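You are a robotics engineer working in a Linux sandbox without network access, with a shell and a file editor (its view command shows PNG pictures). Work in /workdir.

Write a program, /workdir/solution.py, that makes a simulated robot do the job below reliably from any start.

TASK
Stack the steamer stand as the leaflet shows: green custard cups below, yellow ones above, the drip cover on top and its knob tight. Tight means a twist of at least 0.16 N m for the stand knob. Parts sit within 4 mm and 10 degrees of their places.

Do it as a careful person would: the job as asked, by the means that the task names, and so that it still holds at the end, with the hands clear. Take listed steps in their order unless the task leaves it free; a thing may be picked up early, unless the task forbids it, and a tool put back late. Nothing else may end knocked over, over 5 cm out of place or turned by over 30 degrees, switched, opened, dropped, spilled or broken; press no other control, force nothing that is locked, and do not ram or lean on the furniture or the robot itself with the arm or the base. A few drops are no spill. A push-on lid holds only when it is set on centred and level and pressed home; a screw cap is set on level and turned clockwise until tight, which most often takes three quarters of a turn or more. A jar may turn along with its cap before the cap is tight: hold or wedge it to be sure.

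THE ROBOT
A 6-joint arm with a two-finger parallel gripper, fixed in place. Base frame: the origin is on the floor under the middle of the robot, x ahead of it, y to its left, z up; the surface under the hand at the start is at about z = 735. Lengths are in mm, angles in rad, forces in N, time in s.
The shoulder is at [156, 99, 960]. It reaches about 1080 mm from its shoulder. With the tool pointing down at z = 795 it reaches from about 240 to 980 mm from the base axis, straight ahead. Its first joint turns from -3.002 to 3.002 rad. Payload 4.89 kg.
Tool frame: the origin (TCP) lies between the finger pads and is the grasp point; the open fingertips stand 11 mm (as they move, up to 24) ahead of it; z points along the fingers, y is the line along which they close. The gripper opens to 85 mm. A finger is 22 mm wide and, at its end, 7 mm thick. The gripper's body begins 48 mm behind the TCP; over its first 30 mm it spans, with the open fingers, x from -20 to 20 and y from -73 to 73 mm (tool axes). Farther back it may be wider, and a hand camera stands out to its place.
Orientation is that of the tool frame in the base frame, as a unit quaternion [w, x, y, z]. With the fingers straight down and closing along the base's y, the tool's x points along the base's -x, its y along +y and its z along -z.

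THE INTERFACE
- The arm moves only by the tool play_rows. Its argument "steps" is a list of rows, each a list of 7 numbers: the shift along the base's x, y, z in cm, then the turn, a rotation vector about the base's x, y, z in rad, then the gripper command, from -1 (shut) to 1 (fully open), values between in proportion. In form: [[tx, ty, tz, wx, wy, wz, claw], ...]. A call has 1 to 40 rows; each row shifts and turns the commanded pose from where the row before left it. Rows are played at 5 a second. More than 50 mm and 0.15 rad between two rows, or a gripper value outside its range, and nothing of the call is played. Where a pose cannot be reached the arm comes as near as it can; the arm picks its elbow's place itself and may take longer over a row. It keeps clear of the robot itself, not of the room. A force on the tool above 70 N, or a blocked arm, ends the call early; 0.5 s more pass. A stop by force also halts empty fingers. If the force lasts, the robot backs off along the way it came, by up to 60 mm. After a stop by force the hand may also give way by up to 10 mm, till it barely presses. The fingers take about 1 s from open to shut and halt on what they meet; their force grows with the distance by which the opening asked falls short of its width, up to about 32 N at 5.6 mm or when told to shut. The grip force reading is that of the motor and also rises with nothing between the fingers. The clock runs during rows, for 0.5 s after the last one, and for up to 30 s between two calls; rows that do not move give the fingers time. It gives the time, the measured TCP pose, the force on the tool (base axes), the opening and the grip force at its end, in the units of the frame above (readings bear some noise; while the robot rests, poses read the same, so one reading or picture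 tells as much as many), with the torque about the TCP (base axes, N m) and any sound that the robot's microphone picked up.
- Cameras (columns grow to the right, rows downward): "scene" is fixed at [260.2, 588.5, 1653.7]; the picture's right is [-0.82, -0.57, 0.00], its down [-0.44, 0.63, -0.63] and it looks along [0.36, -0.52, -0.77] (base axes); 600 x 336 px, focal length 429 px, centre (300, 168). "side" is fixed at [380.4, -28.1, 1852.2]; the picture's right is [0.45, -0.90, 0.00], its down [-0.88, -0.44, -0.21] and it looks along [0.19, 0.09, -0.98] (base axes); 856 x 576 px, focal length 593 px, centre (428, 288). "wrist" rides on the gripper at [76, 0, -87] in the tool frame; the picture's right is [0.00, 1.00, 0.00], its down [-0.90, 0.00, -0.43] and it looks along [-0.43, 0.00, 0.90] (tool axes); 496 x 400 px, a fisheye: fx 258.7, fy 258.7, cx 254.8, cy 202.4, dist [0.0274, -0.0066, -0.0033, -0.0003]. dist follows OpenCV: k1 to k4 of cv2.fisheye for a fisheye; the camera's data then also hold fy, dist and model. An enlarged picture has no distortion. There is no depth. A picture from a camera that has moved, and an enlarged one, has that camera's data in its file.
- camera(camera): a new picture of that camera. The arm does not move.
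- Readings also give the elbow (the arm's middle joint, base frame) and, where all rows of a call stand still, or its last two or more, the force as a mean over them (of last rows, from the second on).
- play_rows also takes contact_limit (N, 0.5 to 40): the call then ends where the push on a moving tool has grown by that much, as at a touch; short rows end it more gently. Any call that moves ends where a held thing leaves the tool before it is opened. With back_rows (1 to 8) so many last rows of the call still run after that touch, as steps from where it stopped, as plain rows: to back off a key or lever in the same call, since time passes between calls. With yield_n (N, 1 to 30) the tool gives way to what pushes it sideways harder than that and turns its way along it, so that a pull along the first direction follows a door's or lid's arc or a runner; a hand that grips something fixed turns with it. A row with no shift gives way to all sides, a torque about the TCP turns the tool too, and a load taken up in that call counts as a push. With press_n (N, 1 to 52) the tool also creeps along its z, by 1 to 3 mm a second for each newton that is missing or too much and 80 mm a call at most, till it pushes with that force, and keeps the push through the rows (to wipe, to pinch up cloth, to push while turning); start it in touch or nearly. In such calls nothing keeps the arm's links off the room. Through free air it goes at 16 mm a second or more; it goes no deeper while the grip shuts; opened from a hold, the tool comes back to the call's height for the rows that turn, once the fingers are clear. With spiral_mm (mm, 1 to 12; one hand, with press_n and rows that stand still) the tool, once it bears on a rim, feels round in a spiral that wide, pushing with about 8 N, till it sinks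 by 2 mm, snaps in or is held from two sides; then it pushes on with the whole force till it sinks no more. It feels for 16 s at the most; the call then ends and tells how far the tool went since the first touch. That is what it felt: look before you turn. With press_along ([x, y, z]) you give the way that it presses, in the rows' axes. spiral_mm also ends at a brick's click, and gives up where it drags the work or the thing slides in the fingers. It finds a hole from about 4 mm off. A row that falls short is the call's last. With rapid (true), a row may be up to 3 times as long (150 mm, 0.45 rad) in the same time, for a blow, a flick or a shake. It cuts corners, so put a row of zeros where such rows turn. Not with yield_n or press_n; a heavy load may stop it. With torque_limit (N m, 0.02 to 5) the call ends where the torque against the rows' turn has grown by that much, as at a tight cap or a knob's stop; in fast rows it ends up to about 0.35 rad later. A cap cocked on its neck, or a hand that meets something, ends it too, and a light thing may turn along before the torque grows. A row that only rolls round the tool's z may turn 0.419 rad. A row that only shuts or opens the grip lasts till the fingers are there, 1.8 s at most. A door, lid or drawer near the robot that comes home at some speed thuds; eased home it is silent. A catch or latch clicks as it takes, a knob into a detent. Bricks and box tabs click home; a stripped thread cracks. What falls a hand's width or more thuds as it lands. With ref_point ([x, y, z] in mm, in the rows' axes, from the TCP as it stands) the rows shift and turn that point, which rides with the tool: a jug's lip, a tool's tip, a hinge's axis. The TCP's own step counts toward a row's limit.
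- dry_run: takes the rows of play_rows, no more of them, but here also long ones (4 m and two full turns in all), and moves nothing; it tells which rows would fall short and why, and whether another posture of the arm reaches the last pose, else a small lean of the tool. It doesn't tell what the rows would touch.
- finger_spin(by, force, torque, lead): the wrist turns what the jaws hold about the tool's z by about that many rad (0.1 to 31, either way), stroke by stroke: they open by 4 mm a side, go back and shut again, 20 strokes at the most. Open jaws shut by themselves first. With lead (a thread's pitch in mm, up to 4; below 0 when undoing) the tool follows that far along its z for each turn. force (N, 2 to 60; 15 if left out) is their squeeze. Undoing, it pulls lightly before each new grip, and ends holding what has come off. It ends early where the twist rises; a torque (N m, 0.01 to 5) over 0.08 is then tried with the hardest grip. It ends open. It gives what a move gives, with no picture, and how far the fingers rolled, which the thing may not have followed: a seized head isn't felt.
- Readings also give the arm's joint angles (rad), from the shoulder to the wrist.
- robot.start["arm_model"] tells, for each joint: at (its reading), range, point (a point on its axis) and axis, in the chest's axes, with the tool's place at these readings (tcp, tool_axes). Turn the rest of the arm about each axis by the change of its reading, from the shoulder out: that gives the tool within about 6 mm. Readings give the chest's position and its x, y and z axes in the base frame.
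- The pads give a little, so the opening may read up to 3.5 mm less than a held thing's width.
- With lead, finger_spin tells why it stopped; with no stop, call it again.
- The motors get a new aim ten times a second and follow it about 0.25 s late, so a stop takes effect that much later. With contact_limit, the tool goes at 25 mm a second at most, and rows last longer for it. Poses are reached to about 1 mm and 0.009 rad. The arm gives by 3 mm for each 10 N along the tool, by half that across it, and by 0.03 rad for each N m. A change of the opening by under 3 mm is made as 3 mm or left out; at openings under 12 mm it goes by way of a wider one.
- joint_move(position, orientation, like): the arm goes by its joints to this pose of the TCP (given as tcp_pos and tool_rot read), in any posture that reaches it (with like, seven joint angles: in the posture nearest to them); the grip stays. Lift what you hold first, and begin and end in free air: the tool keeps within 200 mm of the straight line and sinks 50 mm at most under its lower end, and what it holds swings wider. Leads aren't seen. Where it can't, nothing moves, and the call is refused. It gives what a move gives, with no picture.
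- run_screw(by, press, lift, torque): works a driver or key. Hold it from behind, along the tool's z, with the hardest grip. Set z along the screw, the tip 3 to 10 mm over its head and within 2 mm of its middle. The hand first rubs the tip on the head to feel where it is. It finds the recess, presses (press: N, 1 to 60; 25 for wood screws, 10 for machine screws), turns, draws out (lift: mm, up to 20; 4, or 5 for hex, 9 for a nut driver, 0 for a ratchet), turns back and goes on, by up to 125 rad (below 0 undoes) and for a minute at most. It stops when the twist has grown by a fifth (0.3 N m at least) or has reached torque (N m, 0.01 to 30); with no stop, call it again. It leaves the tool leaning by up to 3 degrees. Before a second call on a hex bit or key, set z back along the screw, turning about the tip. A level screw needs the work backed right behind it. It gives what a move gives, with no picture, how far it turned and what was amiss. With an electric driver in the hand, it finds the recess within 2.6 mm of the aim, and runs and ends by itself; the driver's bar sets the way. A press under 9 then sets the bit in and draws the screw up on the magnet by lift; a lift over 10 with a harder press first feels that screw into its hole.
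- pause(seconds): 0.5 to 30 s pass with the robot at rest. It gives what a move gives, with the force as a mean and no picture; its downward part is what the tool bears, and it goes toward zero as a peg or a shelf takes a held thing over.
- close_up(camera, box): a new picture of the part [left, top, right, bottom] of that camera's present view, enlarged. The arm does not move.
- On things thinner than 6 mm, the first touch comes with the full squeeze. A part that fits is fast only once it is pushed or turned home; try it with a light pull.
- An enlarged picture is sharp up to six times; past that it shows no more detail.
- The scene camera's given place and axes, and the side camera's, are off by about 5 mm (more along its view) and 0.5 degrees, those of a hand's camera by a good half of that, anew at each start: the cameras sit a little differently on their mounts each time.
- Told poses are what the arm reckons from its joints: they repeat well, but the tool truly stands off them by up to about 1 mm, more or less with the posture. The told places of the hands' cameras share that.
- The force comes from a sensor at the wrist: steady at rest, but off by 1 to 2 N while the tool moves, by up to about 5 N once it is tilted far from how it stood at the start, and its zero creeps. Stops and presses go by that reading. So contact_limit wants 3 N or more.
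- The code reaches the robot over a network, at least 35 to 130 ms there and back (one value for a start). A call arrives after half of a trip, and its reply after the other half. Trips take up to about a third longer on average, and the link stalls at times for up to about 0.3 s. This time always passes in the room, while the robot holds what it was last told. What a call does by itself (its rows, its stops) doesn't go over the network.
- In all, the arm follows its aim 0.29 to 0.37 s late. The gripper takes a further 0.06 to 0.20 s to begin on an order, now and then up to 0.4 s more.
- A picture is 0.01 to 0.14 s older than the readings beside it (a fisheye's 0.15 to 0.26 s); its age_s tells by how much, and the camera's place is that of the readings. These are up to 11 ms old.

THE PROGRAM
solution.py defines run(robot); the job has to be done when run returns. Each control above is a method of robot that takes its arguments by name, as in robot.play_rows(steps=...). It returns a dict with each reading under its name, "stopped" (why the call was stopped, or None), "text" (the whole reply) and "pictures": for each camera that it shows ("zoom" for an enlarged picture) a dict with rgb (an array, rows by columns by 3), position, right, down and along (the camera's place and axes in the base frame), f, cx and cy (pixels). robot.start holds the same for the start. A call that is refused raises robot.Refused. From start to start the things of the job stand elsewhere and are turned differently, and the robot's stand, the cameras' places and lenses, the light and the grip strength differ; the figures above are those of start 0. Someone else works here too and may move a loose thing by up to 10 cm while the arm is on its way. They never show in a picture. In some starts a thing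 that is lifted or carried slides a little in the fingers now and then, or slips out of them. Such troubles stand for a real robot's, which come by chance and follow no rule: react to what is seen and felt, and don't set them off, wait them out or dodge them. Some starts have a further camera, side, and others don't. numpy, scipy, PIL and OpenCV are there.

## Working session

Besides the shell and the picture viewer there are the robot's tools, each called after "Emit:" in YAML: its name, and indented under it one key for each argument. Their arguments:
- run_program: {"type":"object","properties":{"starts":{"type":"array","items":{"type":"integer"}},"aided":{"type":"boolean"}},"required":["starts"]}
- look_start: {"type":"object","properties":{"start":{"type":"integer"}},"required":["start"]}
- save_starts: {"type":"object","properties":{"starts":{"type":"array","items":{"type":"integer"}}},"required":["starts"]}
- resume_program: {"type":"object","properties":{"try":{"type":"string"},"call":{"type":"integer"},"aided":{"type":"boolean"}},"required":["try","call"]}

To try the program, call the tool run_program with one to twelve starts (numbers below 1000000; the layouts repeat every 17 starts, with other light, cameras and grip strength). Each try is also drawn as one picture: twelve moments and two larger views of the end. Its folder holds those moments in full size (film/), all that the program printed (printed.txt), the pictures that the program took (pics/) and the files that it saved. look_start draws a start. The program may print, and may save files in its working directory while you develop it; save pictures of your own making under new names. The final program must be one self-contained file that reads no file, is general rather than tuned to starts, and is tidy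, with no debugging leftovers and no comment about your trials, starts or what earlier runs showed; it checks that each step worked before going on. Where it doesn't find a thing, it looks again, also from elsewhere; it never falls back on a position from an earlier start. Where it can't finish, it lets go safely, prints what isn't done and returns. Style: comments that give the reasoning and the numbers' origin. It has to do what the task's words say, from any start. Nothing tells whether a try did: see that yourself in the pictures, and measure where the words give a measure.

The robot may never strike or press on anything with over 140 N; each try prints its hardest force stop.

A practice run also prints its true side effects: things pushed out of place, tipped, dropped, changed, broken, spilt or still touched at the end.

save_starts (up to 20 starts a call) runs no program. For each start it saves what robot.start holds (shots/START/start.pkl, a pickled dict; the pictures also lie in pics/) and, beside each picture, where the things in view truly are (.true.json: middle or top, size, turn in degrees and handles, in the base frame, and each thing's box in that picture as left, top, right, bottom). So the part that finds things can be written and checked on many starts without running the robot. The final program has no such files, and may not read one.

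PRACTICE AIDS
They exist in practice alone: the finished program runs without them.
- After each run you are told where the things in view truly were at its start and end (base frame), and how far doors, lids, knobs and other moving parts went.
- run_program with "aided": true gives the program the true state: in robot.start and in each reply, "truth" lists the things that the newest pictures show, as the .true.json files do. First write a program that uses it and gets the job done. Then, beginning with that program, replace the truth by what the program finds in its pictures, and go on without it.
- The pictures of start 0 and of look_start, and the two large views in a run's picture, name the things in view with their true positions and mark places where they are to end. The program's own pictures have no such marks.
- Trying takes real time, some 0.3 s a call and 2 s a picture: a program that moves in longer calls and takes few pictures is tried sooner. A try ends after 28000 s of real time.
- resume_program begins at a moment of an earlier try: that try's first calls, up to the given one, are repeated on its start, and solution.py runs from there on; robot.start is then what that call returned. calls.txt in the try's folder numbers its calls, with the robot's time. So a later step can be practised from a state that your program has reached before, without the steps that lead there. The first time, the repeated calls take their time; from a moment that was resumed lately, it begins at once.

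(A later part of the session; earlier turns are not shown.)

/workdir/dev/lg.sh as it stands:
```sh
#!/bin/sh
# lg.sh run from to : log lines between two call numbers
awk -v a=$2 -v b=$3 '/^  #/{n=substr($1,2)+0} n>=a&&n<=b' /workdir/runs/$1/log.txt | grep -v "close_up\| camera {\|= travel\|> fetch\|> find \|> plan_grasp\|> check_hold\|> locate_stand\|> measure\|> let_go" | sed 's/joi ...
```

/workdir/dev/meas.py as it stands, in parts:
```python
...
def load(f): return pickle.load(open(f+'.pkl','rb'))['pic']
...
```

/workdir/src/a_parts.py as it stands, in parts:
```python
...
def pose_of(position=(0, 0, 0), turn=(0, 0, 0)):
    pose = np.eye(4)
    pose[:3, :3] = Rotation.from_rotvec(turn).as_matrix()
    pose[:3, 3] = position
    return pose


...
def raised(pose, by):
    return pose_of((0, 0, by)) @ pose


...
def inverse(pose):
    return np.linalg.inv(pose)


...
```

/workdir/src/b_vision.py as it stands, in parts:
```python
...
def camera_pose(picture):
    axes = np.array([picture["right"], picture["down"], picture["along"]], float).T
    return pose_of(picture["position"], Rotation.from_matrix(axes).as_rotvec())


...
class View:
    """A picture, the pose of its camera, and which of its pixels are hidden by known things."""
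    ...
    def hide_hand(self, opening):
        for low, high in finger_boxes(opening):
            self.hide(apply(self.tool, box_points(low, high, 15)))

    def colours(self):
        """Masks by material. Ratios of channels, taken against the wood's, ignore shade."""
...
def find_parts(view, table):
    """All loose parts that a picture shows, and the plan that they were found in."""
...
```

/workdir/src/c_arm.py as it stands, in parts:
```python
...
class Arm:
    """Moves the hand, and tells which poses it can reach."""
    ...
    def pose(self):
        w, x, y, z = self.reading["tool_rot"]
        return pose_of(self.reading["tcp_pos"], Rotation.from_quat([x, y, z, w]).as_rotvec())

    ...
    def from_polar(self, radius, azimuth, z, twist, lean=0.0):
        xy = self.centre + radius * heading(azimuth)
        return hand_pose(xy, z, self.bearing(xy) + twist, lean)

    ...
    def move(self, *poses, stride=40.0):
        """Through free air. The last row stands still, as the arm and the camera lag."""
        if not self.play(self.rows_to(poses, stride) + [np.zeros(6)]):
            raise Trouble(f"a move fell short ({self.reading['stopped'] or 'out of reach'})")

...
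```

View /workdir/v/m.png

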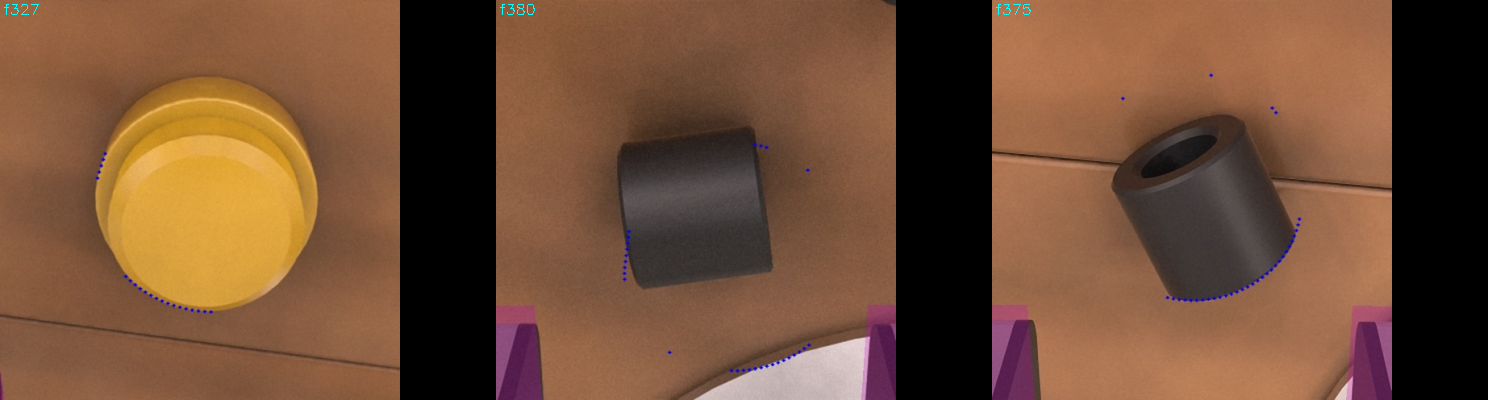

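```bash
cd /workdir && dev/lg.sh 010_start8 70 84 200 | cut -c1-200; echo; dev/lg.sh 010_start11 340 349 220; dev/lg.sh 010_start11 372 378 220;  dev/lg.sh 010_start11 432 438 220
```

```text
  #70 7 {'contact_limit': 5.0} t=133 [407.5,717.4,763.7] F [-0.2,-0.1,0.1] M [0.02,0.0,0.03] op 38.8 0.1 j6 -0.202 (1s) 
> still_there cup tier 
    fit still_there cup tier q=0.98 n=235 [407.1,717.1,734.9] yaw 44.3 tilt 0.0 d_tool [0.1,0.2,-0.1] [-0.0,-0.0,0.0] TRUE cup tier [407.0,717.0,744.0] yaw 134.0 tilt 0 z [735.0,753.0]
  #72 2  t=135 [407.3,717.4,763.9] F [-0.8,0.2,0.3] M [0.02,-0.11,0.02] op 24.0 37.5 j6 -0.199 (3s) 
  #73 5  t=136 [407.8,717.0,818.9] F [-0.5,-0.3,-1.2] M [0.02,-0.04,0.0] op 24.0 38.2 j6 -0.202 (2s) 
    fit check_hold cup tier q=0.86 n=206 [407.6,716.6,789.9] yaw 44.3 tilt 0.5 d_tool [0.2,-0.1,-0.2] [-0.0,-0.0,0.0] TRUE cup tier [407.0,717.0,799.0] yaw 134.0 tilt 1 z [789.0,809.0]
> thread 34.0
> hover_over_post 34.0 1.2
> glance_at_stand
  #75 11  t=140 [372.6,672.5,932.4] F [-0.4,-0.3,-1.3] M [0.02,-0.03,0.02] op 24.0 38.1 j6 -0.15 (3s) 
    fit fit_deck foot q=1.00 n=85 [465.1,526.0,734.5] yaw -0.0 tilt 0.1 d_tool [0.0,2.4,0.4] [-0.0,0.0,-0.0] TRUE short spacer [464.0,525.0,759.0] yaw -4.0 tilt 0 z [749.0,769.0]
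  #77 10  t=142 [467.6,525.5,934.4] F [-0.6,-0.3,-1.2] M [0.03,-0.08,0.03] op 24.0 37.7 j6 -0.452 (3s) 
    fit check_hold cup tier q=0.85 n=203 [467.8,525.4,905.4] yaw 44.7 tilt 0.4 d_tool [0.2,-0.1,0.0] [0.0,-0.0,0.1] TRUE cup tier [468.0,525.0,914.0] yaw 135.0 tilt 0 z [905.0,924.0]
  #79 2  t=143 [467.1,526.0,918.3] F [-0.1,-0.5,-1.3] M [0.05,0.01,0.02] op 24.0 37.8 j6 -0.447 (1s) 
  #80 27 {'contact_limit': 7} t=146 [466.6,526.0,898.2] F [-0.7,0.1,-0.2] M [0.05,0.02,0.02] op 24.0 38.0 j6 -0.447 (3s) stopped in row 10: 
  #81 20 {'contact_limit': 7} t=147 [466.7,526.0,898.2] F [-0.7,-0.1,0.3] M [0.07,0.0,0.02] op 24.0 37.9 j6 -0.449 (1s) stopped in row 3: 
  #82 2  t=148 [466.9,525.2,901.4] F [-2.6,1.6,-1.1] M [0.03,0.04,0.02] op 24.0 37.5 j6 -0.518 (2s) 
  #83 21 {'contact_limit': 7} t=149 [467.1,525.8,898.4] F [-0.4,0.2,-0.5] M [0.09,0.02,0.02] op 24.0 38.0 j6 -0.517 (2s) stopped in row 4: 
  #84 2  t=150 [466.7,524.7,900.7] F [-2.6,2.8,-2.3] M [0.09,0.08,-0.01] op 24.0 37.9 j6 -0.379 (2s) 

  #340 2  t=597 [550.0,-537.8,769.1] F [-0.1,0.7,0.9] M [-0.09,0.0,0.0] op 31.7 25.8 j6 -0.201 (2s) 
  #341 5  t=598 [550.9,-537.4,823.7] F [-0.4,0.5,0.1] M [-0.09,-0.02,-0.03] op 31.7 25.1 j6 -0.201 (2s) 
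    fit check_hold knob q=0.98 n=104 [551.1,-537.6,788.6] yaw -46.8 tilt 0.0 d_tool [-0.4,-0.2,0.5] [-0.0,0.0,0.0] TRUE stand knob [551.0,-537.0,804.0] yaw 15.0 tilt 0 z [789.0,819.0]
> start_knob 145.0
> hover_over_post 145.0 1.9
  #343 32  t=606 [451.0,-171.3,940.1] F [-0.2,0.7,0.5] M [-0.1,-0.01,-0.01] op 31.7 25.9 j6 -2.651 (8s) 
    fit fit_deck drip cover q=1.00 n=87 [450.2,-170.0,844.2] yaw -17.3 tilt 0.1 d_tool [-0.5,-0.1,-0.2] [0.0,0.1,-0.0] TRUE drip cover [450.0,-170.0,859.0] yaw 172.0 tilt 0 z [844.0,874.0]
    fit check_hold knob q=0.97 n=103 [451.1,-170.7,905.3] yaw 110.0 tilt 0.4 d_tool [-0.4,-0.2,-0.1] [-0.0,0.0,0.0] TRUE stand knob [451.0,-171.0,920.0] yaw 172.0 tilt 1 z [905.0,935.0]
  #346 2  t=608 [450.4,-170.5,924.5] F [-0.3,0.5,0.4] M [-0.06,-0.02,0.01] op 31.7 25.5 j6 -2.651 (1s) 
  #347 6 {'contact_limit': 4} t=609 [450.7,-170.7,914.8] F [0.2,0.8,1.1] M [-0.06,0.08,0.0] op 31.7 26.0 j6 -2.646 (4s) stopped in row 5: 
    fit check_hold knob q=0.83 n=84 [454.0,-181.8,890.5] yaw 110.1 tilt 18.1 d_tool [11.6,0.4,-10.6] [-0.1,18.0,0.0] TRUE stand knob [450.0,-171.0,895.0] yaw 172.0 tilt 0 z [880.0,909.0]
  #349 2  t=611 [451.0,-171.9,929.9] F [-0.2,0.7,0.4] M [-0.11,0.01,-0.04] op 31.7 25.0 j6 -2.644 (5s) 
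> lose_stand
!! TROUBLE in lose_stand the stand isn't where it was
> set_aside
  #372 32  t=656 [450.4,-171.5,940.0] F [-0.1,0.7,0.3] M [-0.09,0.01,-0.02] op 31.7 24.3 j6 -2.646 (7s) 
    fit fit_deck drip cover q=1.00 n=87 [450.4,-169.9,844.1] yaw -17.3 tilt 0.1 d_tool [-0.5,0.2,-0.0] [-0.0,0.2,-0.0] TRUE drip cover [450.0,-170.0,859.0] yaw 173.0 tilt 0 z [844.0,874.0]
    fit check_hold knob q=0.98 n=100 [450.9,-171.4,905.4] yaw 109.6 tilt 0.4 d_tool [-0.1,-0.2,-0.1] [-0.1,-0.1,0.0] TRUE stand knob [450.0,-172.0,920.0] yaw 171.0 tilt 0 z [906.0,935.0]
  #375 2  t=658 [451.4,-170.4,923.3] F [-0.2,0.7,0.4] M [-0.1,-0.01,-0.02] op 31.7 25.0 j6 -2.653 (1s) 
  #376 6 {'contact_limit': 4} t=660 [451.3,-170.1,918.7] F [0.0,0.8,0.7] M [-0.13,0.04,-0.03] op 31.7 25.6 j6 -2.653 (3s) stopped in row 4: 
    fit check_hold knob q=0.90 n=92 [451.2,-169.1,884.0] yaw 110.1 tilt 1.8 d_tool [-0.6,-0.1,0.1] [-0.2,-1.7,0.0] TRUE stand knob [451.0,-170.0,899.0] yaw 172.0 tilt 3 z [883.0,914.0]
  #378 2  t=661 [451.2,-170.1,940.3] F [0.0,0.7,0.2] M [-0.11,0.03,-0.04] op 31.7 26.2 j6 -2.644 (1s) 
> lose_stand
!! TROUBLE in lose_stand the stand isn't where it was
> set_aside
    fit check_hold knob q=0.98 n=103 [451.7,-170.5,905.5] yaw 109.9 tilt 0.2 d_tool [-0.2,-0.1,-0.1] [-0.1,-0.2,0.0] TRUE stand knob [451.0,-171.0,920.0] yaw 172.0 tilt 1 z [905.0,935.0]
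  #433 2  t=755 [451.0,-170.2,923.9] F [-0.3,0.9,0.7] M [-0.13,-0.03,0.0] op 31.7 25.7 j6 -2.655 (1s) 
  #434 6 {'contact_limit': 4} t=757 [450.6,-169.5,914.5] F [-0.4,1.5,0.9] M [-0.12,-0.03,-0.04] op 31.7 25.4 j6 -2.649 (5s) stopped in row 5: 
    fit check_hold knob q=0.96 n=100 [450.9,-169.2,880.0] yaw 110.0 tilt 0.6 d_tool [0.2,-0.0,-0.2] [-0.1,0.7,-0.0] TRUE stand knob [450.0,-169.0,895.0] yaw 172.0 tilt 0 z [880.0,909.0]
  #436 14 {'press_n': 8,'torque_limit': 0.15} t=761 [450.7,-169.5,913.7] F [-2.5,4.6,6.3] M [-0.13,0.04,0.02] op 31.7 25.0 j6 2.644 (16s) 
  #437 2  t=763 [450.7,-169.4,913.7] F [0.0,0.7,0.6] M [-0.1,0.01,-0.01] op 46.0 0.1 j6 2.648 (6s) 
  #438 2  t=764 [450.3,-170.8,937.4] F [0.0,0.8,0.5] M [-0.13,0.02,-0.05] op 46.0 0.1 j6 2.649 (1s) 
> sits knob
```

```bash
cd /workdir && dev/lg.sh 010_start8 56 66 190 | grep -v "^>" | tail -12; cat src/a_parts.py src/b_vision.py src/c_arm.py > solution.py && cat >> solution.py <<'E'
def run(robot):
    arm=Arm(robot); rng=np.random.default_rng(1); np.set_printoptions(precision=1,suppress=True)
    cmd=arm.pose[:3,3].copy()
    def go(goal,**k):
        nonlocal cmd
        cmd=cmd+goal[:3,3]-arm.pose[:3,3]
        arm.move(goal,**k); return (arm.pose[:3,3]-goal[:3,3])
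    for r,az in ((400,-0.3),(560,0.2),(760,-0.2)):
      for rep in range(3):
        g=arm.from_polar(r,az,1080,rng.uniform(-2,2))
        go(pose_of((*rng.uniform(-60,60,2),0))@g)
        out=[go(g)]; c=[arm.pose[:3,3]-cmd]
        for dz in (-10,-14,-16,-16,-16,-30):
            out.append(go(raised(g,dz))); c.append(arm.pose[:3,3]-cmd)
        print(r,'miss',*[o[:2] for o in out]); print('   m-c',*[o[:2] for o in c])
E
```

```text
    fit fit_deck foot q=1.00 n=112 [465.4,525.2,734.8] yaw 0.0 tilt 0.1 d_tool [0.2,-0.1,0.0] [-0.0,0.0,-0.0] TRUE steamer stan [465.0,525.0,810.0] yaw -45.0 tilt 0 z [735.0,885.0]
    fit check_hold short spacer q=0.97 n=75 [465.5,525.0,904.8] yaw 52.2 tilt 0.3 d_tool [0.5,-0.3,-0.0] [-0.0,-0.1,-0.0] TRUE short spacer [465.0,525.0,915.0] yaw -6.0 tilt 0 z [905.0,925.0
  #58 2  t=114 [465.5,525.1,917.6] F [0.0,0.1,0.4] M [0.0,0.01,0.03] op 22.0 38.4 j6 -0.202 (1s) 
  #59 26 {'contact_limit': 7} t=120 [465.5,525.3,839.7] F [-0.2,-0.2,0.3] M [0.02,-0.01,0.04] op 22.0 38.7 j6 -0.204 (7s) 
  #60 2  t=121 [465.5,525.3,839.8] F [-0.2,-0.2,0.5] M [0.03,-0.01,0.03] op 35.6 0.1 j6 -0.204 (1s) 
  #61 7  t=123 [465.5,525.0,940.7] F [0.0,0.0,0.0] M [-0.01,0.01,0.0] op 35.6 0.0 j6 -0.202 (1s) 
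    fit fit_deck foot q=1.00 n=113 [467.2,525.0,735.0] yaw -0.0 tilt 0.1 d_tool [-0.9,-1.5,-0.2] [0.1,-0.0,-0.0] TRUE short spacer [464.0,525.0,759.0] yaw -4.0 tilt 0 z [749.0,769.0]
    fit sits short spacer q=1.00 n=90 [465.5,525.3,748.6] yaw 44.8 tilt 0.0 d_tool [0.8,1.5,0.2] [0.0,0.0,-0.0] TRUE short spacer [464.0,525.0,759.0] yaw -4.0 tilt 0 z [749.0,769.0]
== STEP 1 call 63 real 148
  #64 10  t=126 [392.8,688.4,939.7] F [0.2,-0.2,0.0] M [0.03,0.07,0.02] op 35.6 0.1 j6 -0.199 (2s) 
    = take_in 14: ct(260,399) *ct(407,717) dc(646,418) gc(656,103) gc(629,257) gc(148,573) gc(318,877) k(840,257) ls(402,146) ss(551,340) yc(96,668) yc(711,173) yc(385,263) *yc(229,664)
  #66 2  t=127 [392.8,688.3,939.8] F [0.0,-0.4,0.0] M [0.05,0.03,0.02] op 38.8 0.0 j6 -0.199 (1s) 
```

Emit:
resume_program:
  try: "010_start6"
  call: 0

```text
refused: call: 1 to 406 in that try
```

Emit:
run_program:
  starts: [6]
  aided: true

```text
start 6: the program ran to its end; ended at 95 s after 72 calls; force stops 0; side effects: none; picture: runs/011_start6/film.png
truly, at the start (base frame, mm): steamer stand foot middle [630.0, -100.0, 810.0], turned -90.0 degrees; short spacer middle [391.0, -226.0, 745.0], turned 65.0 degrees; cup tier middle [534.0, 80.0, 744.0], turned -93.0 degrees; green custard cup middle [479.0, 237.0, 750.0], turned 21.0 degrees; green custard cup middle [770.0, -101.0, 750.0], turned 147.0 degrees; green custard cup middle [719.0, -519.0, 750.0], turned -113.0 degrees; green custard cup middle [736.0, -434.0, 750.0], turned -122.0 degrees; long spacer middle [645.0, -425.0, 750.0], turned 29.0 degrees; cup tier middle [736.0, 104.0, 744.0], turned -74.0 degrees; yellow custard cup middle [410.0, -95.0, 750.0], turned 17.0 degrees; yellow custard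 cup middle [515.0, -130.0, 750.0], turned 75.0 degrees; yellow custard cup middle [644.0, -507.0, 750.0], turned -172.0 degrees; yellow custard cup middle [477.0, -249.0, 750.0], turned -46.0 degrees; short spacer middle [547.0, -481.0, 745.0], turned -20.0 degrees; drip cover middle [677.0, -276.0, 750.0], turned -91.0 degrees; stand knob middle [398.0, -332.0, 749.0], turned 14.0 degrees
truly, at the end (base frame, mm): steamer stand foot middle [630.0, -100.0, 810.0], turned -90.0 degrees; short spacer middle [391.0, -226.0, 745.0], turned 65.0 degrees; cup tier middle [534.0, 80.0, 744.0], turned -93.0 degrees; green custard cup middle [479.0, 237.0, 750.0], turned 21.0 degrees; green custard cup middle [770.0, -101.0, 750.0], turned 147.0 degrees; green custard cup middle [719.0, -519.0, 750.0], turned -113.0 degrees; green custard cup middle [736.0, -434.0, 750.0], turned -122.0 degrees; long spacer middle [645.0, -425.0, 750.0], turned 29.0 degrees; cup tier middle [736.0, 104.0, 744.0], turned -74.0 degrees; yellow custard cup middle [410.0, -95.0, 750.0], turned 17.0 degrees; yellow custard cup middle [515.0, -130.0, 750.0], turned 75.0 degrees; yellow custard cup middle [644.0, -507.0, 750.0], turned -172.0 degrees; yellow custard cup middle [477.0, -249.0, 750.0], turned -46.0 degrees; short spacer middle [547.0, -481.0, 745.0], turned -20.0 degrees; drip cover middle [677.0, -276.0, 750.0], turned -91.0 degrees; stand knob middle [398.0, -332.0, 749.0], turned 14.0 degrees
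400 miss [-0.1  0.1] [-0.  -0.2] [-0.1  0.1] [-0.1 -0.1] [-0.  -0.1] [-0.  0.] [0.8 0. ]
   m-c [-0.2  0.4] [-0.3  0.2] [-0.4  0.3] [-0.5  0.2] [-0.6  0.1] [-0.6  0.2] [0.2 0.2]
400 miss [ 0.3 -0.1] [0.2 0.3] [-0.7 -0.1] [0.3 0.2] [0.3 0.3] [-0.1 -0.8] [-0.5  0.3]
   m-c [-0.   0.3] [0.1 0.6] [-0.6  0.5] [-0.3  0.7] [-0.1  1. ] [-0.2  0.2] [-0.7  0.5]
400 miss [0.1 0.2] [-0.7 -0.2] [ 0.8 -0.7] [0.2 0.3] [0.2 0.3] [-0.8 -0.1] [0.5 0.1]
   m-c [-0.5  0.9] [-1.2  0.7] [-0.5  0. ] [-0.3  0.3] [-0.1  0.6] [-1.   0.5] [-0.5  0.6]
560 miss [0.7 0. ] [-0.4 -0.5] [-0.1  0.7] [ 0.5 -0.4] [-0.   0.3] [-0.   0.2] [-0.5 -0.8]
   m-c [0.4 0.4] [-0.  -0.1] [-0.2  0.6] [0.3 0.3] [0.2 0.6] [0.2 0.9] [-0.3  0.1]
560 miss [0.3 0. ] [-0.6  0.5] [ 0.8 -0.2] [-0.8  0.5] [ 0.3 -0.2] [ 0.3 -0.2] [-0.6 -0.7]
   m-c [0.2 0.5] [-0.5  1.1] [0.3 0.9] [-0.5  1.5] [-0.3  1.3] [-0.   1.2] [-0.6  0.5]
560 miss [-0.1 -0.7] [0.1 0.1] [-0.2  0.1] [-0.1  0.2] [-0.   0.2] [-0.  -0.7] [0.1 0.3]
   m-c [-0.2  1.1] [-0.1  1.3] [-0.4  1.4] [-0.5  1.7] [-0.5  1.9] [-0.6  1.2] [-0.5  1.6]
760 miss [ 0.1 -0.2] [-0.4 -0.1] [0.6 0.2] [-0.2 -0.1] [0.3 0.2] [-0.4 -0.1] [0.4 0.3]
   m-c [-0.8  0.7] [-1.2  0.6] [-0.5  0.8] [-0.7  0.7] [-0.3  0.9] [-0.7  0.8] [-0.2  1.1]
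760 miss [ 0.3 -0.4] [-0.3  0.7] [ 0.2 -0.4] [ 0.4 -0.6] [-0.1  0.7] [ 0.4 -0.6] [-0.9  0.4]
   m-c [-0.3  0.8] [-0.6  1.5] [-0.3  1.1] [0.1 0.5] [0.1 1.2] [0.5 0.6] [-0.3  1. ]
760 miss [-0.2  0.4] [ 0.2 -0.5] [-0.1  0.7] [ 0.1 -0.4] [ 0.1 -0.5] [0.1 0.5] [-0.1  0.2]
   m-c [-0.1  0.6] [0.1 0.1] [0.1 0.8] [0.2 0.4] [ 0.4 -0.1] [0.5 0.4] [0.5 0.5]
```

```bash
cd /workdir && grep -n "take_in\|TROUBLE\|STEP\|view_of" runs/010_start4/log.txt | awk -F: '$1>690 && $1<860' | cut -c1-170 | head -24; grep "find_leaflet" runs/010_start4/log.txt
```

```text
695:> view_of [349.0, 964.4]
699:    = take_in 4: dc(695,517) k(449,401) ss(508,348) yc(349,964)
704:    = take_in 4: dc(695,517) *k(447,401) ss(508,348) yc(349,964)
708:    = take_in 4: dc(695,517) *k(449,401) *ss(508,347) yc(349,964)
712:    = take_in 4: dc(695,517) *k(450,400) *ss(510,345) yc(349,964)
716:    = take_in 4: dc(695,517) k(450,400) ss(510,345) yc(349,964)
720:    = take_in 4: *dc(695,517) k(450,400) ss(510,345) yc(349,964)
724:    = take_in 4: dc(695,517) k(450,400) ss(510,345) yc(349,964)
728:    = take_in 4: dc(695,517) k(450,400) ss(510,345) yc(349,964)
729:> view_of [349.0, 964.4]
733:    = take_in 4: dc(695,517) k(450,400) ss(510,345) yc(349,964)
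738:    = take_in 4: dc(695,517) *k(449,401) *ss(507,348) yc(349,964)
742:    = take_in 4: dc(695,517) *k(450,401) *ss(509,346) yc(349,964)
746:    = take_in 4: dc(695,517) k(450,401) *ss(510,344) yc(349,964)
750:    = take_in 4: dc(695,517) k(450,401) ss(510,344) yc(349,964)
754:    = take_in 4: *dc(696,517) k(450,401) ss(510,344) yc(349,964)
758:    = take_in 4: *dc(694,516) k(450,401) ss(510,344) yc(349,964)
762:    = take_in 4: dc(694,516) k(450,401) ss(510,344) yc(349,964)
763:> view_of [349.0, 964.4]
767:    = take_in 4: dc(694,516) k(450,401) ss(510,344) yc(349,964)
772:    = take_in 4: dc(694,516) k(450,401) ss(510,344) yc(349,964)
776:    = take_in 4: dc(694,516) *k(449,401) *ss(507,346) yc(349,964)
780:    = take_in 4: dc(694,516) *k(449,401) *ss(509,346) yc(349,964)
784:    = take_in 4: *dc(696,516) k(449,401) ss(509,346) yc(349,964)
    = find_leaflet ([608.0, 782.0, 735.0], -45)
```

```bash
cd /workdir && sed -n 695,699p runs/010_start4/log.txt | cut -c1-200; cat > dev/wide.py <<'E'
import sys,pickle
exec(open('src/a_parts.py').read()+open('src/b_vision.py').read())
ims=[]
for a in sys.argv[1:]:
    d,n=a.split(':'); P=pickle.load(open('runs/%s/p%03d.pkl'%(d,int(n)),'rb')); told=camera_pose(P['pic'])
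    v=View(P['pic'],told@P['mount'],P['gains'],told@inverse(P['told'])); v.hide_hand(P['opening'])
    found,(xs,ys,plan)=find_parts(v,735.)
    print(a,[(p.kind.name,np.round(p.xy).tolist(),round(p.slant,2)) for p in found])
    m=np.zeros(v.rgb.shape,np.uint8)
    for k,c in dict(wood=(60,100,150),steel=(200,200,200),black=(200,0,200),red=(0,0,255),green=(0,255,0),yellow=(0,255,255)).items(): m[v.colours()[k]]=c
    m[v.hidden>0]//=2
    ims.append(np.hstack([v.rgb[...,::-1].astype(np.uint8),m]))
cv2.imwrite('v/m.png',np.vstack(ims))
E
python3 dev/wide.py 010_start4:$(sed -n 698p runs/010_start4/log.txt | awk '{print substr($1,2)}')
```

```text
> view_of [349.0, 964.4]
  #295 play_rows 16  t=486 [306.1, 820.6, 940.7] F [1.3, -0.2, -0.4] M [0.03, 0.21, 0.04] op 62.1 0.1 j6 -0.208 (3s) 
    = travel [856.85, 1.28, 940.61, 0.2, 0.2]
  #296 camera {'camera': 'wrist'}
    = take_in 4: dc(695,517) k(449,401) ss(508,348) yc(349,964)
010_start4:296 [('yellow cup', [349.0, 964.0], np.float64(0.93))]
```

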